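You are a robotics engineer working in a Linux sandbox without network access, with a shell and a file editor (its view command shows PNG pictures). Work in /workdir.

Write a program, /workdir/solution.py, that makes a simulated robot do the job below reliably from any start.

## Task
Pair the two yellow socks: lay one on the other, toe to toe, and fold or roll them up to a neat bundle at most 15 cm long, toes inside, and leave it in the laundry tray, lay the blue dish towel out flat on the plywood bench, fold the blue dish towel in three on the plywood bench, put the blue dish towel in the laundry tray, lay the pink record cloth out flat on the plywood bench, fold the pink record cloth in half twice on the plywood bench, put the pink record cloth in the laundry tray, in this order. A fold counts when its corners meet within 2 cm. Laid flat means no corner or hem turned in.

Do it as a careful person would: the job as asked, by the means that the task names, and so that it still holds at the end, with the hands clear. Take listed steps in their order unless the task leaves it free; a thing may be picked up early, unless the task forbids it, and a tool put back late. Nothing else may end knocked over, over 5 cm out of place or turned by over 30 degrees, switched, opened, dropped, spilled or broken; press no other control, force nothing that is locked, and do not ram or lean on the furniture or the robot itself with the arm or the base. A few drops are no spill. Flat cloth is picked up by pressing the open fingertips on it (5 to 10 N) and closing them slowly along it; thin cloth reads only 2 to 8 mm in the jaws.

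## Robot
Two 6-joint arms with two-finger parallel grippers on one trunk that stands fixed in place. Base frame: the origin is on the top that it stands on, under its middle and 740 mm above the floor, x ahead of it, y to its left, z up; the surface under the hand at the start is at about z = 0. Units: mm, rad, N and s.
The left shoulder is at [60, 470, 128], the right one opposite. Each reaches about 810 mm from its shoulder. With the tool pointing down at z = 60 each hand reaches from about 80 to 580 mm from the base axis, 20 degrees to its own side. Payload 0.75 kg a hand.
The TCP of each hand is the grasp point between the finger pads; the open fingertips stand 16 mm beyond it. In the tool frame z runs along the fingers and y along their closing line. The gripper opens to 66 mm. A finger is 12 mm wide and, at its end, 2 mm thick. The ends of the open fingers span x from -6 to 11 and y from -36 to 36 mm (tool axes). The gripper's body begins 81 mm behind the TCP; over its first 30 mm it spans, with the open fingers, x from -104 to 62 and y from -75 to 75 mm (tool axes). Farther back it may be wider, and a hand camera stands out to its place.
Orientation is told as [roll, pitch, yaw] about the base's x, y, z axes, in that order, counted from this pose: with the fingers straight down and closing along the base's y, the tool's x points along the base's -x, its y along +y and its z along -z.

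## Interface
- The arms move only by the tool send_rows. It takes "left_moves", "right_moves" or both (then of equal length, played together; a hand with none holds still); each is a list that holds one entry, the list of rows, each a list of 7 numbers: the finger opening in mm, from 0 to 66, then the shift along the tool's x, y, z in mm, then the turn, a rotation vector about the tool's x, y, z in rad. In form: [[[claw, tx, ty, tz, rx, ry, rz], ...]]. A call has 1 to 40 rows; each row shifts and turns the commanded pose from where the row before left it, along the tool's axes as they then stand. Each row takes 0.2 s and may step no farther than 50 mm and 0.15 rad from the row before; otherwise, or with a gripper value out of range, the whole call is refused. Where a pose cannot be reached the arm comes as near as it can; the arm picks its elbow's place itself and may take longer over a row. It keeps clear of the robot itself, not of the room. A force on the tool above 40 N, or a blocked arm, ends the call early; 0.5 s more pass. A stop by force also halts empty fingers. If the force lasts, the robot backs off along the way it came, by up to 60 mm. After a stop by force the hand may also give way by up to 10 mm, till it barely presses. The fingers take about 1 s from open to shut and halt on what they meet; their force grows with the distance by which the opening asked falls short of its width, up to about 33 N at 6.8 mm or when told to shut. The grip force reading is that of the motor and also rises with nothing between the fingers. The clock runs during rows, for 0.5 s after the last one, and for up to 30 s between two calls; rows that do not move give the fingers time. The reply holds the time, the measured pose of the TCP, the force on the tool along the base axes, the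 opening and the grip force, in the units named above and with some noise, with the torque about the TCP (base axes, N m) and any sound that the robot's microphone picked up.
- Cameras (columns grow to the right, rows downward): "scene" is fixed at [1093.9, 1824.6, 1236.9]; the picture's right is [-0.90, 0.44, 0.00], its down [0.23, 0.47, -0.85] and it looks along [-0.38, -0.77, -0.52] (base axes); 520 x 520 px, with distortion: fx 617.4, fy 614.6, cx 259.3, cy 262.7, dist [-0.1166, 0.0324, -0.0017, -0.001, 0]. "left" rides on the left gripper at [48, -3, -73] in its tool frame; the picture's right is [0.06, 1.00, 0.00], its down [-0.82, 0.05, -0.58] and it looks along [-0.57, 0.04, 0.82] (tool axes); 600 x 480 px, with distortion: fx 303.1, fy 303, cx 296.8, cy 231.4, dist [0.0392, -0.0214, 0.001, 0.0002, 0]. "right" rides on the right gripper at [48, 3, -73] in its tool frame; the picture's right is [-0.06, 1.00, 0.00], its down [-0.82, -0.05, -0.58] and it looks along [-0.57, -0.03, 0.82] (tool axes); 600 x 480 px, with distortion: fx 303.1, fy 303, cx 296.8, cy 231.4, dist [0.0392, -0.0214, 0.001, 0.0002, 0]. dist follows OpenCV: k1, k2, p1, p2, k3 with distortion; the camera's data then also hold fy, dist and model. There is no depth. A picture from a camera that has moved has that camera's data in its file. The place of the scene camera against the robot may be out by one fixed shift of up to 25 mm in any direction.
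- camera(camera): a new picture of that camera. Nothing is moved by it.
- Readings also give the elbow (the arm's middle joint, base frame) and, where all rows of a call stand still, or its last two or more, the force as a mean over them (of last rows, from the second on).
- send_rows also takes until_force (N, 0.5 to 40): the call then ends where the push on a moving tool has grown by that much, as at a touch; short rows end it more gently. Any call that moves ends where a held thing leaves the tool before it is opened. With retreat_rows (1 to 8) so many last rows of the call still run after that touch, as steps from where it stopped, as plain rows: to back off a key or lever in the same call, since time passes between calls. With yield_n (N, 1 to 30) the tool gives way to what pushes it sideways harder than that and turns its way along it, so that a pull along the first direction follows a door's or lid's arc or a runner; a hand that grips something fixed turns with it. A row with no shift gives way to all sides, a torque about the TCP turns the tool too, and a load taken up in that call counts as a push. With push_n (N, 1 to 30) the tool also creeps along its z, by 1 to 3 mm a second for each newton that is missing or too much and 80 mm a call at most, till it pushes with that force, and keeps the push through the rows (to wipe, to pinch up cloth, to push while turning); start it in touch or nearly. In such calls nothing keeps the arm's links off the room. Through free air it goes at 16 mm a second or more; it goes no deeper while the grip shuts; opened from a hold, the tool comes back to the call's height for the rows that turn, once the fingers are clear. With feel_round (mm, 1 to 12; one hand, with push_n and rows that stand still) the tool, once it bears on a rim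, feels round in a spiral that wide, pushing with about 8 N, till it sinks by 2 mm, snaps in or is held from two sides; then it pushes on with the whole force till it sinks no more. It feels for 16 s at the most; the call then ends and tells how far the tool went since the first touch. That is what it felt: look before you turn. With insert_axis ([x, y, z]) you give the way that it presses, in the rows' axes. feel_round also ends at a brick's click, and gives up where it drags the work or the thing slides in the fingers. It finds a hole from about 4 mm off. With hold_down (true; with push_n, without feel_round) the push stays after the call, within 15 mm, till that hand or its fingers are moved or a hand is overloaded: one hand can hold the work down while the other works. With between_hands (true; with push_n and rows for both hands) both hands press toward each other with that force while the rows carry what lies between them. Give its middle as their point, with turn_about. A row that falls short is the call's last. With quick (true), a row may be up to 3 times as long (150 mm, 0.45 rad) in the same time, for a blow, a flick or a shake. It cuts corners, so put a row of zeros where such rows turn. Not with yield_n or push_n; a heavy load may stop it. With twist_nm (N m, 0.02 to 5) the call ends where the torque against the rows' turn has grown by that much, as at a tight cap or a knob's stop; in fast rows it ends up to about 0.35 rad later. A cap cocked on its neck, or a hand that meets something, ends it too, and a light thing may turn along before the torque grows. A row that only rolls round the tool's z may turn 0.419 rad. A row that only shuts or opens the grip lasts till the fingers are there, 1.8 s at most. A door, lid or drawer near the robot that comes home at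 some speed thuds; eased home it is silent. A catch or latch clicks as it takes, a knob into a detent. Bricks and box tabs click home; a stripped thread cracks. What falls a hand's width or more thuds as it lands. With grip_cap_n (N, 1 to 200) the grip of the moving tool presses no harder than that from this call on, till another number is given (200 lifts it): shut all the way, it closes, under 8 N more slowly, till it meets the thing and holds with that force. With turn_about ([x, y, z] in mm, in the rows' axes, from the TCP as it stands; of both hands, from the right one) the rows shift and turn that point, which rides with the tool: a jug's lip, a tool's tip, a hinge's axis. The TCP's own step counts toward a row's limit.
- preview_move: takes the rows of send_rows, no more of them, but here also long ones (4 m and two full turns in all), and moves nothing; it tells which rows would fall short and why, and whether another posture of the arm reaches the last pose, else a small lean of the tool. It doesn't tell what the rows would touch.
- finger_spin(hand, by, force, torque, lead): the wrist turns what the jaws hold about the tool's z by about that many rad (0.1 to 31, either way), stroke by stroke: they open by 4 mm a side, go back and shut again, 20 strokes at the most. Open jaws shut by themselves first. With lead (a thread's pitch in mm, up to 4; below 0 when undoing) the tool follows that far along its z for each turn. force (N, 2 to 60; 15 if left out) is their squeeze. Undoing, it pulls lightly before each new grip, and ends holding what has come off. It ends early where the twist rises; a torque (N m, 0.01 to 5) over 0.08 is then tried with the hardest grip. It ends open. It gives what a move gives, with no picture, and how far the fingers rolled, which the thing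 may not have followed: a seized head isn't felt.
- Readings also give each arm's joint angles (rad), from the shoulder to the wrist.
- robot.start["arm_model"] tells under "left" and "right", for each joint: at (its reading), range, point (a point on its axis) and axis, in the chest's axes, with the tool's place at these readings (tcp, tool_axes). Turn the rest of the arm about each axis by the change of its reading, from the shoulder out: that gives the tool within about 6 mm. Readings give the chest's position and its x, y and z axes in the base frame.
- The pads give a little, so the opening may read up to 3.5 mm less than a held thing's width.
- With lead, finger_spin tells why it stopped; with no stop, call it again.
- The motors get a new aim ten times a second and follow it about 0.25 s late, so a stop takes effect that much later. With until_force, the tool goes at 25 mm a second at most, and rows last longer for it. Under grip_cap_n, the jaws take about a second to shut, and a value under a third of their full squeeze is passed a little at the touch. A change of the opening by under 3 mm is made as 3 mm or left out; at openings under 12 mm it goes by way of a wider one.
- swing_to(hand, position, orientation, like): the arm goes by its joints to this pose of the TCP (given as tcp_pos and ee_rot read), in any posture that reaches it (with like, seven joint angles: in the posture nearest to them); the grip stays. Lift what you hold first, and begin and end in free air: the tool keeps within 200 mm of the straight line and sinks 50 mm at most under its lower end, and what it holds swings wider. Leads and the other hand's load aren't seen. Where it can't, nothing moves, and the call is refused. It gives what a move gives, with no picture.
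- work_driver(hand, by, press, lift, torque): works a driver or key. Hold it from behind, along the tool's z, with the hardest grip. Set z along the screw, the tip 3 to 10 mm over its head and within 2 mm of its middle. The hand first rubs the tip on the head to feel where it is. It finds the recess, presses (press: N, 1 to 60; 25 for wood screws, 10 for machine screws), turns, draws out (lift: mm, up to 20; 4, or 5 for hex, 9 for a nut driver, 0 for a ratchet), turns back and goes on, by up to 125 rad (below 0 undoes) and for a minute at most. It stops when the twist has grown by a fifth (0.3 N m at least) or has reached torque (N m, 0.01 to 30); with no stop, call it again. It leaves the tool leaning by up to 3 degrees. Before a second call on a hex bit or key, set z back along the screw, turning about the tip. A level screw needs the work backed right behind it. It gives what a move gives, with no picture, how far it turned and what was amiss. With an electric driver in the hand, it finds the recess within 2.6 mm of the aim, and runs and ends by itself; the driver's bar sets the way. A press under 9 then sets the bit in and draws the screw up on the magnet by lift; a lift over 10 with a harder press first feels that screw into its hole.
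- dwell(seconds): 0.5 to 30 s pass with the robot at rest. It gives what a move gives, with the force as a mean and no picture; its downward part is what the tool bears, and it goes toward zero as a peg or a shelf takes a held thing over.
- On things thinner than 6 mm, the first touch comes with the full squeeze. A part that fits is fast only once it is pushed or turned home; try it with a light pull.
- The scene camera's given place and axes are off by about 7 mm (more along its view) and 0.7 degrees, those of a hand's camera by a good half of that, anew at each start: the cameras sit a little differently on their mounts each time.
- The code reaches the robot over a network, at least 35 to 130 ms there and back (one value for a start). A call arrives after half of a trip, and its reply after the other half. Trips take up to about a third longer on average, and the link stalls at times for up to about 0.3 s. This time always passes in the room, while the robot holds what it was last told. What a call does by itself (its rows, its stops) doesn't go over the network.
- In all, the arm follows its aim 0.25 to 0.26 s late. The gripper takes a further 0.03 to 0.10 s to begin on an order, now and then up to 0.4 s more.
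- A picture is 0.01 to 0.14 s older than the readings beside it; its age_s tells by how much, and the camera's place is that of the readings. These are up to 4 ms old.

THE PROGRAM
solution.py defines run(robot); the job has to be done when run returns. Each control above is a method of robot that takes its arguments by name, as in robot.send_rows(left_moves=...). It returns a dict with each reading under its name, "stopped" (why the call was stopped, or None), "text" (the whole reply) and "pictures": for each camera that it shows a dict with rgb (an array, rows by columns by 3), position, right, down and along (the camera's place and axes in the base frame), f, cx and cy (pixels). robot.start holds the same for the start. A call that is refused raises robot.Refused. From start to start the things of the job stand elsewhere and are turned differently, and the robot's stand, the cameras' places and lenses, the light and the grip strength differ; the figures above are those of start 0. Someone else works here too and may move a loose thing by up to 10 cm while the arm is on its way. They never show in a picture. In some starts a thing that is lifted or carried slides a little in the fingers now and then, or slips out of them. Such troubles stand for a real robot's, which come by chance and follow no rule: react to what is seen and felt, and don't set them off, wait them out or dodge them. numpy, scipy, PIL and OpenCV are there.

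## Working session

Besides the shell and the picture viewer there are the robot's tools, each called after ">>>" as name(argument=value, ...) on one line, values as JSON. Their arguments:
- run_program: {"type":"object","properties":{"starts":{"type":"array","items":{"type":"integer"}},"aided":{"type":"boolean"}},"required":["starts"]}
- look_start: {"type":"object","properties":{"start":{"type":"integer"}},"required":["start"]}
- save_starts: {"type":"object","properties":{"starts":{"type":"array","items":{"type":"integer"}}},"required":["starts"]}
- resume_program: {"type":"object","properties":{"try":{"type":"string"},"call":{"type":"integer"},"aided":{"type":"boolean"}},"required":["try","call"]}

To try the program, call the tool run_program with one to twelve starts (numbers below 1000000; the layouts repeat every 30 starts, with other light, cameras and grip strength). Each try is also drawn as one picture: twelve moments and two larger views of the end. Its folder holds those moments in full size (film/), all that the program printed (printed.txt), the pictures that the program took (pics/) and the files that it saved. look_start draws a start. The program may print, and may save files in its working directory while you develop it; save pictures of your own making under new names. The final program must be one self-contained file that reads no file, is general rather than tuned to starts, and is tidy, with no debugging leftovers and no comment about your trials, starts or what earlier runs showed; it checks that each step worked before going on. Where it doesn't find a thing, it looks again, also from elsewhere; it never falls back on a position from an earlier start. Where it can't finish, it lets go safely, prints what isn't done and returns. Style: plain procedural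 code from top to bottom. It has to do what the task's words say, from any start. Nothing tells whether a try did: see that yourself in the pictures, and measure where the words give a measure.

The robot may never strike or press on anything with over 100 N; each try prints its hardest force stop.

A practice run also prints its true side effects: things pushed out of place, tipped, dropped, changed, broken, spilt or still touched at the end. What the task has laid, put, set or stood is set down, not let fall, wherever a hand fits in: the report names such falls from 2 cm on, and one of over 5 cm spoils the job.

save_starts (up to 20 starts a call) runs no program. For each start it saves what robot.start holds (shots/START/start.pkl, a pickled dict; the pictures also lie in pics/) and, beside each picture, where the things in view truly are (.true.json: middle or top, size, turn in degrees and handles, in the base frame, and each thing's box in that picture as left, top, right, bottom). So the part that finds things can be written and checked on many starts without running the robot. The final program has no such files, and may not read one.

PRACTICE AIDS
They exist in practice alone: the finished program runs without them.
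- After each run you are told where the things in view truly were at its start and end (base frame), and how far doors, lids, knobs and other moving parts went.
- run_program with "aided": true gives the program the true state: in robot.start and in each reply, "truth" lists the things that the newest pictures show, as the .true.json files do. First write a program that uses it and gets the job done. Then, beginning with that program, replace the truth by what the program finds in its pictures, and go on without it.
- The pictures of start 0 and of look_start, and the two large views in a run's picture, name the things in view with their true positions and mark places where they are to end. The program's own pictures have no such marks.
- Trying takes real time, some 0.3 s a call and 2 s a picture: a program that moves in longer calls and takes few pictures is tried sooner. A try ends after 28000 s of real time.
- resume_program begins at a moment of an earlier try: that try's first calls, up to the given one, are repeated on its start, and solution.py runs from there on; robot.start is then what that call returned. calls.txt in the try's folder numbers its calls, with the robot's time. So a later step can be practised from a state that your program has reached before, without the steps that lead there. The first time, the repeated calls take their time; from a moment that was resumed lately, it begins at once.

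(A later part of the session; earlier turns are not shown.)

```bash
cd /workdir && ls runs | tail -15 && for s in 0 1 2 3 4 5 6 7 8 9 10 11; do echo "=== $s"; grep RES runs/013_start$s/log.txt | cut -c1-260; tail -4 runs/013_start$s/log.txt | cut -c1-200; done
```

```text
010_start9
011_start0
012_start1
013_start0
013_start1
013_start10
013_start11
013_start2
013_start3
013_start4
013_start5
013_start6
013_start7
013_start8
013_start9
=== 0
RES tray {'centre': array([485.07, 442.4 ]), 'out': array([ 1.  , -0.09]), 'side': array([0.09, 1.  ]), 'edge': np.float64(265.1816956136486)} (array([349.77, 348.98]), array([323. , 323.3])) [488.0, 440.0, 18.0] 85.0
RES 0 {'sweep': 1, 'wipe': 0, 'tilt': 0, 'open': 26, 'heel': 100, 'bench': 0}
RES pinch 60 dt=3.2 {'right': 'err=[ 1. -1.] z=2 F=12.2 -> 2.2/6.6 off=[-3. -3.]'}
RES pinch 60 dt=14.1 {'left': 'err=[-1.  0.] z=6 F=10.8 -> 4.0/9.1 off=[-0.  1.]'}
RES pinch 60 dt=4.3 {'left': 'err=[2. 1.] z=7 F=9.7 -> 8.0/21.0 off=[-1.  6.]'}
RES flatten 0 share 0.22 view 4 t 64.5 [[550, -447, 1], [510, -336, 1], [518, -180, 1], [544, -315, 45]] open 0.21 top 71.0
RES hold 8.0 None
RES trail right (array([ 540.86, -409.85]), array([-0.07,  1.  ]))
RES pinch 56 dt=3.1 {'right': 'err=[-1.  1.] z=3 F=11.8 -> 2.8/7.8 off=[-1. -1.]'}
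RES flatten 1 share 0.51 view 7 t 86.3 [[522, -298, 1], [379, -200, 1], [295, 111, 1], [305, -76, 1]] open 0.5 top 39.0
RES hold 6.9 ({'left': (array([324.99,  62.41]), array([ 0.65, -0.76])), 'right': (array([ 500.48, -281.41]), array([-0.45,  0.89]))}, -0.4719504941732735, np.float64(228.5798834886758), False)
RES pinch 52 dt=3.1 {'left': 'err=[-0.  1.] z=3 F=7.7 -> 1.8/25.2 off=[-3.  5.]', 'right': 'err=[-1. -1.] z=2 F=10.0 -> 2.4/29.5 off=[-3. -3.]'}
RES flatten 2 share 0.62 view 10 t 109.4 [[502, -209, 2], [259, -97, 1], [490, 234, 14], [302, 108, 3]] open 0.59 top 23.0
RES hold 3.2 ({'left': (array([285.81, -77.46]), array([0.4 , 0.92])), 'right': (array([ 481.29, -162.37]), array([0.4 , 0.92]))}, -1.1610050833600365, np.float64(365.01874878770354), True)
RES pinch 52 dt=3.1 {'left': 'err=[-2. -1.] z=6 F=14.7 -> 2.2/21.1 off=[2. 4.]', 'right': 'err=[ 2. -1.] z=3 F=12.7 -> 9.2/27.1 off=[-1. -3.]'}
RES flatten 3 share 0.99 view 15 t 130.9 [[605, -137, 5], [591, 135, 13], [186, 90, 7], [247, -176, 3]] open 0.93 top 18.0
RES flat? [372.74 418.51] [291.14 251.04] 15.6 0.988
RES hold 0.7 ({'left': (array([221.56,  87.91]), array([0.98, 0.22])), 'right': (array([ 277.94, -159.85]), array([0.98, 0.22]))}, -0.22374046634404454, np.float64(365.0627253144333), True)
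RES pinch 52 dt=2.9 {'left': 'err=[2. 1.] z=4 F=9.9 -> 1.8/20.2 off=[-1.  4.]', 'right': 'err=[ 2. -2.] z=2 F=12.6 -> 2.0/29.1 off=[-2. -4.]'}
RES flatten 4 share 1.04 view 20 t 152.3 [[165, -158, 1], [172, 105, 1], [561, 143, 1], [564, -122, 21]] open 0.98 top 21.0
RES flat? [412.41 401.22] [284.4  275.81] 16.2 1.041
RES hold 1.2 ({'left': (array([196.47, 101.05]), array([1.  , 0.02])), 'right': (array([ 200.65, -146.33]), array([1.  , 0.02]))}, -0.0169189184770131, np.float64(365.0002164127744), True)
RES pinch 52 dt=3.2 {'left': 'err=[ 1. -0.] z=4 F=11.1 -> 2.4/15.1 off=[-3.  6.]', 'right': 'err=[ 2. -2.] z=2 F=17.3 -> 2.0/29.3 off=[-1. -5.]'}
RES flatten 5 share 0.96 view 25 t 173.5 [[543, -119, 4], [548, 152, 8], [195, 171, 9], [185, -104, 1]] open 0.92 top 21.0
RES flat? [375.81 368.89] [279.62 285.  ] 7.7 0.964
RES hold 0.6 ({'left': (array([229.32, 151.81]), array([ 1.  , -0.03])), 'right': (array([221.92, -94.73]), array([ 1.  , -0.03]))}, 0.029982032988761453, np.float64(365.0001596036616), True)
RES pinch 52 dt=3.1 {'left': 'err=[1. 0.] z=4 F=11.0 -> 2.2/15.8 off=[-4.  4.]', 'right': 'err=[ 3. -1.] z=2 F=15.0 -> 2.0/27.5 off=[-2. -4.]'}
RES flatten 6 share 1.04 view 30 t 194.7 [[193, -116, 1], [176, 155, 1], [579, 142, 1], [569, -122, 18]] open 0.98 top 18.0
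RES flat? [402.13 410.7 ] [282.81 279.44] 14.0 1.038
RES hold 1.5 ({'left': (array([210.84, 138.99]), array([1.  , 0.01])), 'right': (array([ 212.31, -106.31]), array([1.  , 0.01]))}, -0.006007276679475204, np.float64(365.0036023679872), True)
RES pinch 52 dt=3.2 {'left': 'err=[1. 0.] z=3 F=14.7 -> 2.4/24.7 off=[-3.  5.]', 'right': 'err=[2. 1.] z=3 F=14.4 -> 2.8/8.6 off=[-1. -6.]'}
RES flatten 7 share 0.94 view 35 t 216.4 [[537, -126, 5], [539, 142, 3], [164, 146, 9], [196, -127, 1]] open 0.88 top 19.0
RES flat? [357.99 358.03] [284.76 281.24] 6.7 0.943
RES hold 0.5 ({'left': (array([197.68, 130.44]), array([1.  , 0.07])), 'right': (array([ 214. , -115.6]), array([1.  , 0.07]))}, -0.06623189210646618, np.float64(365.0002177654147), True)
RES pinch 52 dt=3.6 {'left': 'err=[ 1. -0.] z=4 F=14.5 -> 2.2/24.2 off=[-3.  5.]', 'right': 'err=[3. 1.] z=2 F=16.7 -> 2.2/33.0 off=[-1. -4.]'}
RES flatten 8 share 0.96 view 40 t 237.9 [[219, -148, 1], [171, 122, 1], [531, 141, 25], [529, -119, 3]] open 0.91 top 25.0
RES flat? [357.85 382.07] [285.24 283.17] 9.8 0.958
RES hold 1.3 ({'left': (array([210.24, 110.13]), array([0.99, 0.1 ])), 'right': (array([ 235.4 , -136.52]), array([0.99, 0.1 ]))}, -0.10165077666372735, np.float64(365.00107885083156), True)
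RES pinch 52 dt=3.1 {'left': 'err=[ 1. -1.] z=4 F=14.1 -> 2.4/22.2 off=[-3.  5.]', 'right': 'err=[2. 2.] z=2 F=15.7 -> 2.8/7.6 off=[-2. -2.]'}
RES flatten 9 share 0.98 view 45 t 259.3 [[535, -123, 3], [533, 147, 3], [164, 122, 9], [185, -147, 1]] open 0.93 top 18.0
RES flat? [373.14 379.92] [284.27 280.42] 7.0 0.977
RES hold 0.8 ({'left': (array([200.77, 109.38]), array([1.  , 0.07])), 'right': (array([ 218.88, -138.26]), array([1.  , 0.07]))}, -0.0730213734317795, np.float64(365.00210645761115), True)
RES pinch 52 dt=3.1 {'left': 'err=[ 2. -2.] z=4 F=17.1 -> 2.2/27.9 off=[-6.  4.]', 'right': 'err=[3. 3.] z=2 F=18.9 -> 2.2/13.2 off=[-3. -2.]'}
RES flatten 10 share 1.02 view 50 t 285.0 [[196, -121, 1], [187, 133, 1], [580, 138, 2], [557, -112, 10]] open 0.96 top 17.0
RES flat? [383.93 416.22] [282.19 282.86] 17.1 1.025
RES hold 2.3 ({'left': (array([212.39, 131.09]), array([1.  , 0.02])), 'right': (array([ 216.73, -116.85]), array([1.  , 0.02]))}, -0.017490129579015523, np.float64(365.00118794214364), True)
RES pinch 52 dt=3.0 {'left': 'err=[-0. -0.] z=4 F=13.9 -> 2.2/33.2 off=[-5.  4.]', 'right': 'err=[2. 1.] z=2 F=14.6 -> 2.4/27.4 off=[-4. -4.]'}
RES flatten 11 share 0.96 view 55 t 310.5 [[540, -119, 5], [572, 143, 8], [207, 154, 9], [208, -108, 1]] open 0.92 top 20.0
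RES flat? [364.34 372.76] [285.59 283.91] 10.6 0.961
RES hold 0.9 ({'left': (array([241.18, 140.22]), array([1.  , 0.01])), 'right': (array([ 244.39, -108.08]), array([1.  , 0.01]))}, -0.012941091129989424, np.float64(365.0021809636729), True)
RES pinch 52 dt=3.2 {'left': 'err=[ 1. -2.] z=4 F=18.9 -> 2.0/25.1 off=[-6.  5.]', 'right': 'err=[1. 4.] z=2 F=14.9 -> 1.8/32.6 off=[-3. -3.]'}
RES flatten 12 share 0.98 view 60 t 331.8 [[169, -117, 1], [178, 154, 1], [539, 138, 21], [534, -110, 23]] open 0.93 top 23.0
RES flat? [377.53 377.12] [280.83 283.82] 9.2 0.976
RES hold 0.9 ({'left': (array([210.94, 136.52]), array([ 1.  , -0.02])), 'right': (array([ 205.47, -106.91]), array([ 1.  , -0.02]))}, 0.022481532030504958, np.float64(365.0153660873485), True)
    if r['time_s'] > D.get('cap', 1e9): raise SystemError('time cap')
                                        ^^^^^^^^^^^^^^^^^^^^^^^^^^^^^
SystemError: time cap

=== 1
RES tray {'centre': array([494.82, 443.42]), 'out': array([ 1.  , -0.02]), 'side': array([0.02, 1.  ]), 'edge': np.float64(277.70599409579245)} (array([350.07, 350.03]), array([321.26, 325.66])) [484.0, 447.0, 18.0] 89.0
RES 1 {'sweep': 1, 'wipe': 0, 'tilt': 0, 'open': 26, 'heel': 100, 'bench': 0}
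RES pinch 60 dt=4.8 {'left': 'err=[0. 3.] z=-0 F=9.9 -> 3.5/31.3 off=[1. 5.]'}
RES pinch 60 dt=4.2 {'left': 'err=[ 3. -0.] z=2 F=21.0 -> 6.4/17.7 off=[0. 4.]'}
RES flatten 0 share 0.29 view 2 t 43.6 [[313, -353, 1], [290, -291, 1], [306, -155, 1], [298, -281, 20]] open 0.26 top 53.0
RES hold 3.7 ({'left': (array([ 298.71, -177.62]), array([ 0.99, -0.14])), 'right': (array([ 273.05, -358.39]), array([ 0.99, -0.14]))}, 0.1410272562575816, np.float64(215.75359031877093), True)
RES pinch 52 dt=7.2 {'left': 'err=[ 1. -1.] z=2 F=9.1 -> 0.0/24.4 off=[-4. -1.]', 'right': 'err=[-0. -2.] z=2 F=27.9 -> 2.0/5.0 off=[-4. -0.]'}
RES flatten 1 share 0.31 view 5 t 63.4 [[315, -364, 1], [291, -291, 1], [285, -151, 1], [307, -276, 19]] open 0.27 top 50.0
RES hold 5.9 ({'left': (array([ 281.16, -159.18]), array([-0.96,  0.29])), 'right': (array([ 254.13, -371.69]), array([0.31, 0.95]))}, 0.1265061017310103, np.float64(216.07634825119885), True)
RES pinch 52 dt=3.2 {'left': 'err=[-0. -1.] z=0 F=7.0 -> 3.5/12.6 off=[-3.  4.]', 'right': 'err=[1. 1.] z=1 F=22.7 -> 1.4/31.4 off=[-6. -1.]'}
RES flatten 2 share 0.43 view 9 t 85.8 [[402, -44, 1], [224, 79, 1], [398, 180, 1], [326, 47, 1]] open 0.4 top 45.0
RES hold 3.4 ({'left': (array([266.93,  89.45]), array([0.78, 0.63])), 'right': (array([377.79, -46.59]), array([0.78, 0.63]))}, -0.6837559939681794, np.float64(219.28973714189982), False)
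RES pinch 52 dt=3.1 {'left': 'err=[ 1. -0.] z=3 F=10.8 -> 0.0/5.4 off=[-3.  3.]', 'right': 'err=[-0.  2.] z=4 F=14.7 -> 2.6/14.1 off=[-5. -3.]'}
RES flatten 3 share 0.44 view 13 t 101.3 [[412, -32, 1], [225, 72, 1], [401, 181, 1], [327, 46, 1]] open 0.4 top 47.0
RES hold 2.5 ({'left': (array([264.77,  87.9 ]), array([0.67, 0.74])), 'right': (array([401.7 , -35.68]), array([0.67, 0.74]))}, -0.8366073855153258, np.float64(217.8046958461957), False)
RES pinch 52 dt=3.1 {'left': 'err=[ 1. -1.] z=2 F=12.7 -> 0.0/16.7 off=[-5.  3.]', 'right': 'err=[-0.  2.] z=3 F=12.1 -> 2.0/24.2 off=[-1. -4.]'}
RES flatten 4 share 0.44 view 17 t 118.3 [[412, -27, 1], [223, 65, 1], [400, 184, 1], [328, 49, 1]] open 0.4 top 46.0
RES hold 3.1 ({'left': (array([371.34, 165.53]), array([-1.  ,  0.01])), 'right': (array([368.88, -45.03]), array([-1.  ,  0.01]))}, 0.01169424360526694, np.float64(215.00406921778142), True)
RES pinch 52 dt=3.1 {'left': 'err=[-2. -1.] z=2 F=11.1 -> 3.5/6.7 off=[-6.  2.]', 'right': 'err=[0. 1.] z=2 F=10.4 -> 2.0/22.3 off=[-3. -6.]'}
RES flatten 5 share 0.42 view 20 t 139.7 [[421, -35, 1], [242, 50, 1], [413, 183, 1], [339, 67, 2]] open 0.4 top 40.0
RES trail right (array([394.08, -31.87]), array([-0.36,  0.93]))
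RES pinch 56 dt=2.9 {'right': 'err=[-0.  1.] z=1 F=11.9 -> 2.6/7.5 off=[-3. -5.]'}
RES flatten 6 share 0.46 view 23 t 157.6 [[483, -160, 1], [301, -122, 1], [249, 28, 8], [350, -15, 1]] open 0.43 top 26.0
RES hold 5.0 ({'left': (array([272.85, -30.59]), array([0.46, 0.89])), 'right': (array([ 459.41, -126.71]), array([0.46, 0.89]))}, -1.0950666097060986, np.float64(215.6378989804087), True)
RES pinch 52 dt=3.2 {'left': 'err=[-2. -1.] z=0 F=7.0 -> 1.7/16.7 off=[-3.  3.]', 'right': 'err=[-0. -1.] z=2 F=14.5 -> 2.3/4.9 off=[-4. -2.]'}
RES flatten 7 share 0.69 view 27 t 178.1 [[426, -94, 1], [200, 17, 1], [353, 226, 1], [312, 83, 2]] open 0.62 top 44.0
RES hold 1.9 ({'left': (array([380.37, 195.57]), array([ 0.81, -0.59])), 'right': (array([241.69,   7.36]), array([ 0.81, -0.59]))}, 0.6349962644176217, np.float64(215.2776973596708), True)
RES pinch 52 dt=3.2 {'left': 'err=[-2. -1.] z=2 F=8.3 -> 2.0/19.3 off=[-6.  1.]', 'right': 'err=[ 1. -1.] z=2 F=8.5 -> 1.7/24.6 off=[-2. -6.]'}
RES flatten 8 share 1.12 view 31 t 196.9 [[170, -73, 1], [422, -65, 16], [418, 196, 12], [163, 184, 5]] open 0.98 top 16.0
RES flat? [263.29 264.38] [262.77 264.09] 8.5 1.118
RES fold [[434.0, 195.0], [434.0, -69.0], [170.0, 190.0], [171.0, -73.0]] {'left': array([-194.34,   -3.84]), 'right': array([-193.27,   -2.86])}
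RES pinch 52 dt=3.2 {'left': 'err=[-2. -1.] z=2 F=8.2 -> 1.7/5.1 off=[-7.  2.]', 'right': 'err=[ 1. -1.] z=2 F=13.2 -> 1.2/30.9 off=[-5. -5.]'}
RES flip {'left': array([ 1., -1.,  3.]), 'right': array([ 0.,  2., 10.])}
RES folded True sides [[126.0, 129.0], [265.0, 270.0]] box [[171.0, -72.0], [183.0, 193.0], [297.0, -81.0], [312.0, 189.0]] off [[-6, 1], [1, 3], [-9, -3], [-10, -7]] view 34 t 213.0 [[165, -71, 1], [172, -69, 10], [174, 190, 2], [173, 186, 1]] open 0.51 top 1
RES fold [[183.0, 193.0], [312.0, 189.0], [171.0, -72.0], [297.0, -81.0]] {'left': array([ -10.04, -197.66])}
RES pinch 52 dt=3.1 {'left': 'err=[-1.  3.] z=0 F=14.2 -> 2.3/15.7 off=[-5.  3.]'}
RES flip {'left': array([-0.,  1.,  1.])}
RES folded True sides [[124.0, 135.0], [128.0, 140.0]] box [[175.0, -86.0], [161.0, 41.0], [299.0, -95.0], [295.0, 45.0]] off [[-11, 15], [-6, 17], [11, -15], [32, -48]] view 38 t 235.2 [[164, -71, 1], [169, -69, 2], [186, -101, 4], [193, -7, 12]] open 0.26 to
RES tray doubt [(array([520.01, 252.55]), array([427.58,  80.7 ]))]
RES tray {'centre': array([484.73, 438.86]), 'out': array([ 1.  , -0.01]), 'side': array([0.01, 1.  ]), 'edge': np.float64(278.3301442771508)} (array([353.53, 308.95]), array([329.9, 300.1])) [484.0, 447.0, 18.0] 89.0
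RES pinch 56 dt=3.1 {'left': 'err=[-1.  2.] z=-1 F=7.2 -> 2.6/6.7 off=[-2.  2.]'}
RES in tray sides [[142.0, 121.0], [130.0, 127.0]] box [[511.0, 295.0], [504.0, 425.0], [651.0, 314.0], [624.0, 438.0]] off [[-4, 26], [10, 22], [5, 4], [-10, 13]] view 45 t 271.0 [[507, 321, 5], [521, 317, 6], [516, 299, 5], [501, 308, 10]] open 0.25 top 45.0
[226] rows=3 t=269.4 real=1807  stops so far: 1, the hardest at 48 N | l [558. 418.  66.] [-0.01 -0.04 -0.02] lag[ -6.   1. -20.] Fz=-3.0 op=30.4/0.1
[227] rows=5 t=271.0 real=1811  stops so far: 1, the hardest at 48 N | l [498. 377. 306.] [-0.22  0.07 -0.04] lag[ -1.   5. -12.] Fz=-3.7 op=66.1/0.0
[228] cam left
RES in tray sides [[142.0, 121.0], [130.0, 127.0]] box [[511.0, 295.0], [504.0, 425.0], [651.0, 314.0], [624.0, 438.0]] off [[-4, 26], [10, 22], [5, 4], [-10, 13]] view 45 t 271.0 [[507, 321, 5], [521
=== 2
RES tray {'centre': array([403.49, 449.64]), 'out': array([ 1.  , -0.04]), 'side': array([0.04, 1.  ]), 'edge': np.float64(280.56635766413615)} (array([344.47, 351.34]), array([320.39, 326.31])) [403.0, 449.0, 18.0] 88.0
RES 2 {'sweep': 1, 'wipe': 0, 'tilt': 0, 'open': 26, 'heel': 100, 'bench': 0}
RES pinch 60 dt=3.2 {'right': 'err=[ 1. -1.] z=3 F=15.7 -> 1.9/12.3 off=[-1. -4.]'}
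RES base {'left': (array([583.79, 223.44]), array([ 0.17, -0.99])), 'right': (array([ 480.09, -110.13]), array([0.71, 0.7 ]))} [608.79  33.37] [ 0.95 -0.3 ] right area 29172.0 view 5 t 27.3 [[477, -115, 6], [652, 10, 2], [621, 232, 3], [547, 217, 6]] open 1.0 
RES pinch 58 dt=3.0 {'left': 'err=[-1. -0.] z=2 F=8.5 -> 3.8/7.3 off=[1. 4.]', 'right': 'err=[ 1. -1.] z=3 F=9.7 -> 2.9/8.0 off=[-0. -1.]'}
RES second chord 0 area 9160.0 26792.0 view 8 t 42.3 [[332, -184, 13], [460, -48, 3], [354, 144, 2], [312, 113, 7]] open 0.98 top 21.0 [[177, 242, 8], [259, 167, 1], [287, 208, 2], [260, 151, 13]] open 0.38 top 43.0
RES pinch 60 dt=3.1 {'left': 'err=[0. 2.] z=3 F=17.9 -> 2.9/7.0 off=[-0.  5.]'}
RES second chord 337 area 26376.0 26780.0 view 13 t 63.9 [[332, -184, 13], [460, -48, 3], [354, 144, 2], [312, 113, 7]] open 0.98 top 21.0 [[246, -56, 10], [108, 87, 1], [177, 281, 10], [228, 271, 10]] open 0.97 top 23.0
RES pinch 58 dt=3.0 {'left': 'err=[0. 1.] z=2 F=13.5 -> 3.8/11.9 off=[1. 4.]', 'right': 'err=[ 1. -0.] z=2 F=14.7 -> 3.8/8.6 off=[ 0. -7.]'}
RES paired area 25724.0 goals {'left': (array([334.37, 128.42]), array([ 0.51, -0.86])), 'right': (array([ 335.41, -195.86]), array([0.48, 0.88]))} view 17 t 81.8 [[326, -184, 13], [454, -50, 2], [352, 146, 2], [306, 113, 9]] open 0.98 top 21.0 [[344, -175, 24
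< truncated lines 134-373 >
...40.20292411347253), True)
RES pinch 52 dt=3.2 {'left': 'err=[-3.  2.] z=2 F=9.8 -> 2.6/8.7 off=[-3.  1.]', 'right': 'err=[ 1. -2.] z=2 F=13.1 -> 1.9/19.9 off=[ 1. -6.]'}
RES flatten 3 share 0.98 view 15 t 124.4 [[197, -193, 12], [438, -179, 11], [472, 213, 8], [201, 215, 4]] open 0.95 top 20.0
RES flat? [249.79 277.89] [418.   399.49] 9.5 0.981
RES hold 1.8 ({'left': (array([243.86, 197.19]), array([ 1.  , -0.02])), 'right': (array([ 234.89, -188.81]), array([ 1.  , -0.02]))}, 0.02323528533623964, np.float64(240.36173524744294), True)
RES pinch 52 dt=3.3 {'left': 'err=[-0.  0.] z=2 F=10.5 -> 1.6/19.8 off=[-2.  3.]', 'right': 'err=[1. 1.] z=2 F=15.4 -> 2.3/10.0 off=[-1. -4.]'}
RES flatten 4 share 1.01 view 19 t 144.1 [[447, -183, 1], [184, -159, 1], [225, 241, 1], [461, 217, 1]] open 0.98 top 17.0
RES flat? [277.02 267.15] [416.08 403.83] 19.2 1.008
RES hold 3.1 ({'left': (array([430.34, 199.  ]), array([-1.  ,  0.05])), 'right': (array([ 410.65, -170.36]), array([-1.  ,  0.05]))}, 0.05326774780995258, np.float64(240.00810363624834), True)
RES pinch 52 dt=3.2 {'left': 'err=[0. 1.] z=2 F=11.9 -> 2.6/6.5 off=[-3.  3.]', 'right': 'err=[-1.  1.] z=2 F=11.5 -> 2.6/15.9 off=[-2. -2.]'}
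RES flatten 5 share 0.92 view 24 t 166.7 [[442, -188, 1], [203, -164, 1], [230, 234, 1], [441, 207, 1]] open 0.91 top 17.0
RES flat? [249.98 243.53] [412.63 398.87] 12.7 0.919
RES hold 2.6 ({'left': (array([253.94, 214.67]), array([ 1.  , -0.07])), 'right': (array([ 228.09, -156.3 ]), array([ 1.  , -0.07]))}, 0.06958676491723104, np.float64(240.0000290686907), True)
RES pinch 52 dt=3.3 {'left': 'err=[ 2. -3.] z=2 F=17.3 -> 3.1/3.3 off=[-2.  3.]', 'right': 'err=[ 1. -1.] z=3 F=13.9 -> 2.2/20.5 off=[-1. -3.]'}
RES flatten 6 share 1.02 view 28 t 187.0 [[189, -187, 12], [449, -191, 14], [478, 211, 12], [222, 217, 14]] open 0.99 top 16.0
RES flat? [272.75 270.6 ] [411.21 411.51] 10.9 1.024
RES hold 4.7 ({'left': (array([263.04, 202.79]), array([ 0.99, -0.11])), 'right': (array([ 222.55, -178.84]), array([ 0.99, -0.11]))}, 0.10568278771418393, np.float64(240.25209509537802), True)
RES pinch 52 dt=3.2 {'left': 'err=[-1.  3.] z=2 F=10.4 -> 2.1/5.2 off=[-1.  3.]', 'right': 'err=[2. 2.] z=2 F=12.7 -> 1.8/19.8 off=[ 1. -3.]'}
RES flatten 7 share 0.93 view 32 t 207.0 [[439, -183, 1], [203, -179, 5], [212, 232, 1], [435, 198, 1]] open 0.92 top 16.0
RES flat? [248.72 253.43] [413.82 396.43] 12.1 0.934
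RES hold 2.7 ({'left': (array([243.94, 222.53]), array([ 1.  , -0.05])), 'right': (array([ 223.68, -169.25]), array([ 1.  , -0.05]))}, 0.051672033676771534, np.float64(240.7480969256486), True)
RES pinch 52 dt=3.2 {'left': 'err=[2. 1.] z=2 F=11.1 -> 2.8/6.9 off=[-1.  3.]', 'right': 'err=[ 3. -0.] z=3 F=13.0 -> 2.8/20.9 off=[ 0. -2.]'}
RES flatten 8 share 0.89 view 36 t 226.8 [[217, -192, 10], [442, -185, 3], [439, 214, 5], [240, 207, 15]] open 0.88 top 17.0
RES hold 2.9 ({'left': (array([282.73, 198.96]), array([ 1.  , -0.09])), 'right': (array([ 248.96, -181.53]), array([ 1.  , -0.09]))}, 0.08851793730831803, np.float64(240.18126573738465), True)
RES pinch 52 dt=3.3 {'left': 'err=[3. 1.] z=2 F=13.3 -> 2.8/8.5 off=[-0.  3.]', 'right': 'err=[ 1. -2.] z=3 F=12.9 -> 1.8/6.8 off=[-0. -3.]'}
RES flatten 9 share 0.94 view 40 t 246.4 [[439, -186, 1], [203, -163, 7], [263, 232, 1], [451, 200, 1]] open 0.91 top 21.0
RES flat? [263.03 244.06] [413.9  403.86] 18.7 0.939
RES hold 3.2 ({'left': (array([248.08,  92.81]), array([ 0.99, -0.11])), 'right': (array([ 220.44, -156.42]), array([ 0.99, -0.11]))}, 0.11045584501194572, np.float64(365.0176440437764), True)
RES pinch 52 dt=3.3 {'left': 'err=[2. 2.] z=2 F=7.3 -> 11.2/19.7 off=[-1.  5.]', 'right': 'err=[ 0. -2.] z=2 F=13.7 -> 3.3/16.3 off=[ 2. -2.]'}
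RES flatten 10 share 0.57 view 44 t 268.3 [[397, -137, 13], [553, -116, 3], [446, 223, 3], [390, 156, 23]] open 0.57 top 43.0
RES hold 1.2 ({'left': (array([389.24, 113.53]), array([0.99, 0.16])), 'right': (array([ 426.43, -117.15]), array([0.99, 0.16]))}, -0.15985133136886542, np.float64(365.22243348772184), True)
RES pinch 52 dt=3.3 {'left': 'err=[2. 1.] z=4 F=10.4 -> 1.9/19.8 off=[-1.  3.]', 'right': 'err=[ 1. -2.] z=2 F=7.6 -> 2.0/5.5 off=[0. 1.]'}
RES flatten 11 share 0.65 view 48 t 291.2 [[586, -109, 1], [349, -102, 7], [307, 188, 2], [457, 112, 29]] open 0.65 top 35.0
RES hold 2.2 ({'left': (array([352.23, 176.36]), array([1.  , 0.07])), 'right': (array([371.51, -88.31]), array([1.  , 0.07]))}, -0.07271451964604303, np.float64(365.4216541993797), True)
RES pinch 52 dt=3.5 {'left': 'err=[-0. -2.] z=3 F=9.1 -> 0.0/4.4 off=[-3.  4.]', 'right': 'err=[-0. -1.] z=2 F=12.3 -> 3.4/4.1 off=[-0. -2.]'}
RES flatten 12 share 0.66 view 52 t 310.9 [[576, -120, 1], [354, -96, 11], [303, 192, 1], [456, 111, 28]] open 0.65 top 34.0
RES trail right (array([549.23, -94.12]), array([-0.64,  0.77]))
RES pinch 56 dt=3.5 {'right': 'err=[ 0. -0.] z=3 F=4.9 -> 2.8/5.2 off=[-0. -1.]'}
RES flatten 13 share 0.49 view 55 t 337.1 [[513, -297, 9], [334, -221, 11], [265, 109, 2], [340, -51, 1]] open 0.5 top 22.0
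RES hold 2.6 ({'left': (array([265.63,  14.87]), array([0.95, 0.33])), 'right': (array([ 349.58, -229.26]), array([0.95, 0.33]))}, -0.3312280146401383, np.float64(365.1556060079417), True)
    if r['time_s'] > D.get('cap', 1e9): raise SystemError('time cap')
                                        ^^^^^^^^^^^^^^^^^^^^^^^^^^^^^
SystemError: time cap

=== 10
RES tray {'centre': array([449.26, 435.05]), 'out': array([ 1.  , -0.06]), 'side': array([0.06, 1.  ]), 'edge': np.float64(260.6053150459285)} (array([337.22, 340.86]), array([320.14, 330.04])) [456.0, 435.0, 18.0] 86.0
RES 10 {'sweep': 1, 'wipe': 30, 'tilt': 0.4, 'open': 26, 'heel': 100, 'bench': 1}
RES pinch 60 dt=4.6 {'left': 'err=[ 2. -0.] z=6 F=12.9 -> 5.2/23.4 off=[0. 0.]'}
RES pinch 60 dt=4.6 {'left': 'err=[1. 1.] z=6 F=14.2 -> 7.5/19.0 off=[0. 4.]'}
RES flatten 0 share 0.30 view 2 t 44.9 [[433, -381, 1], [389, -321, 1], [408, -197, 1], [407, -308, 18]] open 0.29 top 47.0
RES hold 7.1 ({'left': (array([ 364.16, -203.63]), array([-0.92,  0.39])), 'right': (array([ 353.33, -355.61]), array([0.72, 0.69]))}, 0.07113842448785412, np.float64(219.37827861128184), False)
RES pinch 52 dt=3.2 {'left': 'err=[ 3. -0.] z=8 F=9.7 -> 0.0/0.1 off=[3. 6.]', 'right': 'err=[ 1. -1.] z=4 F=17.1 -> 1.8/23.9 off=[-1. -1.]'}
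RES flatten 1 share 0.41 view 5 t 61.1 [[434, -399, 1], [392, -320, 1], [391, -189, 1], [412, -308, 18]] open 0.3 top 44.0
RES hold 4.4 ({'left': (array([ 336.36, -208.79]), array([0.96, 0.28])), 'right': (array([ 402.63, -432.3 ]), array([0.96, 0.28]))}, -0.28821818181455905, np.float64(215.24740084248197), True)
RES flatten 2 share 0.41 view 8 t 67.2 [[434, -399, 1], [392, -320, 1], [391, -189, 1], [412, -308, 18]] open 0.3 top 44.0
RES hold 4.4 ({'left': (array([ 336.59, -208.25]), array([0.96, 0.29])), 'right': (array([ 404.33, -432.45]), array([0.96, 0.29]))}, -0.2934511966966191, np.float64(215.2979284149519), True)
RES pinch 52 dt=3.6 {'left': 'err=[3. 2.] z=8 F=7.1 -> 2.3/23.7 off=[-4. -1.]', 'right': 'err=[-1. -1.] z=3 F=23.8 -> 0.0/19.1 off=[-7. -2.]'}
RES flatten 3 share 0.39 view 11 t 86.6 [[428, -407, 2], [392, -320, 1], [381, -155, 1], [416, -305, 15]] open 0.31 top 41.0
RES hold 8.0 None
RES trail right (array([ 364.09, -197.36]), array([-0.42, -0.91]))
RES pinch 56 dt=3.1 {'right': 'err=[-2. -2.] z=1 F=14.7 -> 1.8/23.7 off=[-7. -7.]'}
RES flatten 4 share 0.48 view 14 t 105.6 [[200, 39, 1], [397, 3, 1], [440, -195, 22], [255, -52, 18]] open 0.44 top 23.0
RES hold 3.5 ({'left': (array([215.88,  -0.3 ]), array([-0.18, -0.98])), 'right': (array([376.63, -29.92]), array([-0.18, -0.98]))}, -1.3886102086697765, np.float64(219.6699892743851), False)
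RES pinch 52 dt=3.2 {'left': 'err=[-1.  1.] z=4 F=13.4 -> 2.1/19.7 off=[-1.  3.]', 'right': 'err=[-3. -2.] z=4 F=17.5 -> 2.1/19.6 off=[-4. -4.]'}
RES flatten 5 share 0.69 view 17 t 127.0 [[519, 158, 1], [490, -45, 1], [263, -56, 13], [369, 160, 1]] open 0.66 top 32.0
RES hold 3.0 ({'left': (array([346.55, 128.93]), array([-0.84, -0.55])), 'right': (array([458.75, -43.54]), array([-0.84, -0.55]))}, -0.5767576725336494, np.float64(215.07808807414415), True)
RES pinch 52 dt=3.8 {'left': 'err=[-2. -2.] z=4 F=8.4 -> 1.8/14.9 off=[-4.  2.]', 'right': 'err=[ 1. -1.] z=4 F=14.2 -> 2.6/23.6 off=[-7. -6.]'}
RES flatten 6 share 0.52 view 21 t 148.6 [[314, 42, 1], [414, -64, 13], [225, 47, 5], [413, 186, 1]] open 0.47 top 46.0
RES hold 2.8 ({'left': (array([248.54,  68.47]), array([0.48, 0.88])), 'right': (array([419.22, -25.68]), array([0.48, 0.88]))}, -1.0667207600044168, np.float64(216.46144608156914), True)
RES pinch 52 dt=3.2 {'left': 'err=[-2.  2.] z=4 F=7.8 -> 2.1/20.7 off=[-3.  3.]', 'right': 'err=[-1.  0.] z=3 F=11.8 -> 3.1/4.5 off=[-5. -5.]'}
RES flatten 7 share 1.03 view 24 t 167.5 [[170, -74, 1], [402, -60, 26], [443, 162, 10], [190, 186, 11]] open 0.95 top 26.0
RES flat? [246.94 267.52] [257.18 247.74] 26.9 1.031
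RES hold 1.1 ({'left': (array([222.06, 170.87]), array([ 1.  , -0.06])), 'right': (array([209.03, -53.17]), array([ 1.  , -0.06]))}, 0.05810034924800167, np.float64(215.01169603513233), True)
RES pinch 52 dt=3.2 {'left': 'err=[-1. -1.] z=3 F=15.0 -> 1.8/2.4 off=[-4.  1.]', 'right': 'err=[-0. -0.] z=1 F=13.7 -> 1.8/20.2 off=[-4. -9.]'}
RES flatten 8 share 1.05 view 28 t 188.5 [[416, -68, 17], [198, -51, 1], [158, 182, 6], [420, 186, 1]] open 0.95 top 17.0
RES flat? [256.23 267.92] [257.11 248.4 ] 20.9 1.053
RES hold 1.8 ({'left': (array([381.67, 171.64]), array([-1.,  0.])), 'right': (array([381.04, -49.9 ]), array([-1.,  0.]))}, 0.002839514248482722, np.float64(215.00042964878216), True)
RES pinch 52 dt=3.3 {'left': 'err=[-2. -1.] z=4 F=11.0 -> 2.1/17.4 off=[-7.  1.]', 'right': 'err=[-1.  0.] z=3 F=13.4 -> 2.1/16.4 off=[-5. -7.]'}
RES flatten 9 share 1.02 view 32 t 209.4 [[430, -68, 1], [215, -49, 1], [182, 186, 7], [431, 185, 1]] open 0.91 top 20.0
RES flat? [246.86 251.77] [260.36 253.87] 23.4 1.016
RES hold 1.8 ({'left': (array([217.28, 171.86]), array([1.  , 0.06])), 'right': (array([230.86, -40.49]), array([1.  , 0.06]))}, -0.06385918276332525, np.float64(215.16986961508957), True)
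RES pinch 52 dt=3.2 {'left': 'err=[-1. -2.] z=4 F=11.7 -> 1.8/24.1 off=[-3.  0.]', 'right': 'err=[1. 1.] z=2 F=15.0 -> 1.8/14.0 off=[-7. -7.]'}
RES flatten 10 share 1.02 view 36 t 230.2 [[207, -100, 3], [421, -47, 22], [435, 177, 11], [185, 161, 15]] open 0.91 top 22.0
RES flat? [237.02 271.43] [260.34 253.66] 27.5 1.023
RES hold 1.3 ({'left': (array([215.87, 151.38]), array([0.99, 0.11])), 'right': (array([241.74, -75.39]), array([0.99, 0.11]))}, -0.11362780163354813, np.float64(215.07791739408495), True)
RES pinch 52 dt=3.2 {'left': 'err=[-0.  0.] z=3 F=12.8 -> 1.8/5.6 off=[-5.  2.]', 'right': 'err=[-1.  0.] z=2 F=12.9 -> 2.1/8.7 off=[-6. -5.]'}
RES flatten 11 share 1.02 view 40 t 251.3 [[425, -70, 15], [212, -36, 1], [180, 194, 5], [437, 183, 1]] open 0.92 top 24.0
RES flat? [246.27 250.22] [262.77 254.11] 21.9 1.016
RES hold 2.5 ({'left': (array([396.23, 169.43]), array([-1.  ,  0.04])), 'right': (array([388.27, -51.64]), array([-1.  ,  0.04]))}, 0.03599107349863262, np.float64(215.00124705699798), True)
RES pinch 52 dt=3.2 {'left': 'err=[-1.  3.] z=4 F=7.7 -> 2.1/17.2 off=[-5. -0.]', 'right': 'err=[-0.  1.] z=3 F=14.1 -> 2.1/16.6 off=[-8. -5.]'}
RES flatten 12 share 1.03 view 44 t 271.4 [[436, -69, 1], [226, -52, 1], [183, 182, 7], [431, 188, 1]] open 0.92 top 17.0
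RES flat? [240.73 262.77] [259.06 258.35] 25.0 1.026
RES hold 2.5 ({'left': (array([388.96, 170.62]), array([-1.  , -0.04])), 'right': (array([398.43, -48.6 ]), array([-1.  , -0.04]))}, -0.043170935007569966, np.float64(215.0132840671639), True)
RES pinch 52 dt=3.2 {'left': 'err=[-1. -1.] z=4 F=12.5 -> 2.9/4.6 off=[-7. -2.]', 'right': 'err=[-1.  0.] z=2 F=13.1 -> 2.3/8.9 off=[-8. -5.]'}
RES flatten 13 share 0.91 view 48 t 293.9 [[436, -72, 1], [231, -20, 1], [251, 226, 7], [432, 179, 1]] open 0.81 top 25.0
RES flat? [231.46 206.53] [267.53 254.1 ] 24.3 0.907
RES hold 3.0 ({'left': (array([285.49, 203.47]), array([ 0.99, -0.13])), 'right': (array([255.88, -16.04]), array([ 0.99, -0.13]))}, 0.13408146054694203, np.float64(215.0005090310879), True)
RES pinch 52 dt=3.2 {'left': 'err=[1. 0.] z=4 F=10.7 -> 1.8/22.4 off=[-6. -1.]', 'right': 'err=[-1. -1.] z=2 F=15.2 -> 1.8/11.9 off=[-5. -7.]'}
RES flatten 14 share 0.89 view 52 t 315.3 [[275, -132, 1], [419, -61, 2], [419, 181, 27], [209, 123, 12]] open 0.81 top 27.0
RES hold 0.7 ({'left': (array([243.4 , 117.45]), array([0.96, 0.28])), 'right': (array([ 307.85, -102.84]), array([0.96, 0.28]))}, -0.28464307783349696, np.float64(215.11333333505902), True)
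RES pinch 52 dt=3.2 {'left': 'err=[ 0. -2.] z=4 F=13.2 -> 1.8/7.3 off=[-4.  1.]', 'right': 'err=[ 1. -1.] z=3 F=10.8 -> 2.1/11.5 off=[-9. -4.]'}
RES flatten 15 share 0.96 view 56 t 337.0 [[424, -66, 18], [212, -53, 1], [226, 183, 1], [432, 186, 1]] open 0.86 top 18.0
RES flat? [243.66 233.78] [255.79 258.48] 31.2 0.96
RES hold 2.0 ({'left': (array([390.68, 171.21]), array([-1.  ,  0.01])), 'right': (array([387.95, -46.66]), array([-1.  ,  0.01]))}, 0.012551892742855397, np.float64(215.0337858611456), True)
    if r['time_s'] > D.get('cap', 1e9): raise SystemError('time cap')
                                        ^^^^^^^^^^^^^^^^^^^^^^^^^^^^^
SystemError: time cap

=== 11
RES tray {'centre': array([443.34, 423.64]), 'out': array([1.  , 0.03]), 'side': array([-0.03,  1.  ]), 'edge': np.float64(259.7747946573717)} (array([347.31, 347.35]), array([319.15, 319.61])) [451.0, 423.0, 18.0] 92.0
RES 11 {'sweep': 1, 'wipe': 30, 'tilt': 0.4, 'open': 26, 'heel': 100, 'bench': 1}
RES pinch 60 dt=3.2 {'right': 'err=[ 2. -1.] z=3 F=13.5 -> 1.9/12.6 off=[ 0. -4.]'}
RES base {'left': (array([335.18, 238.99]), array([-0.65, -0.76])), 'right': (array([ 272.51, -104.8 ]), array([-0.33,  0.94]))} [218.92  80.84] [-0.98  0.18] left area 29688.0 view 5 t 27.6 [[343, 241, 6], [184, 96, 2], [241, -121, 3], [312, -97, 6]] open 1.0
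RES pinch 58 dt=2.9 {'left': 'err=[ 21. -15.] z=36 F=5.8 -> 0.0/26.0 off=[-1.  1.]', 'right': 'err=[1. 6.] z=-0 F=3.7 -> 4.6/8.3 off=[-3. -3.]'}
RES second chord 0 area 7612.0 27372.0 view 10 t 49.6 [[343, 236, 8], [185, 92, 1], [245, -114, 6], [291, -88, 5]] open 1.0 top 21.0 [[121, 291, 8], [212, 225, 1], [234, 270, 2], [214, 210, 13]] open 0.38 top 43.0
RES pinch 60 dt=3.2 {'left': 'err=[-0.  1.] z=4 F=18.6 -> 2.7/6.5 off=[1. 2.]'}
RES second chord 0 area 4480.0 34844.0 view 14 t 70.5 [[343, 236, 8], [185, 95, 1], [245, -114, 6], [291, -88, 5]] open 1.0 top 20.0 [[211, -63, 12], [163, 121, 1], [182, 275, 12], [227, 264, 4]] open 0.69 top 23.0
RES pinch 60 dt=3.0 {'left': 'err=[-0.  0.] z=3 F=14.1 -> 6.1/16.0 off=[-1.  2.]'}
    second, base = sorted(find_socks(pics), key=lambda s: s['centre'][0])
    ^^^^^^^^^^^^
ValueError: not enough values to unpack (expected 2, got 1)
```

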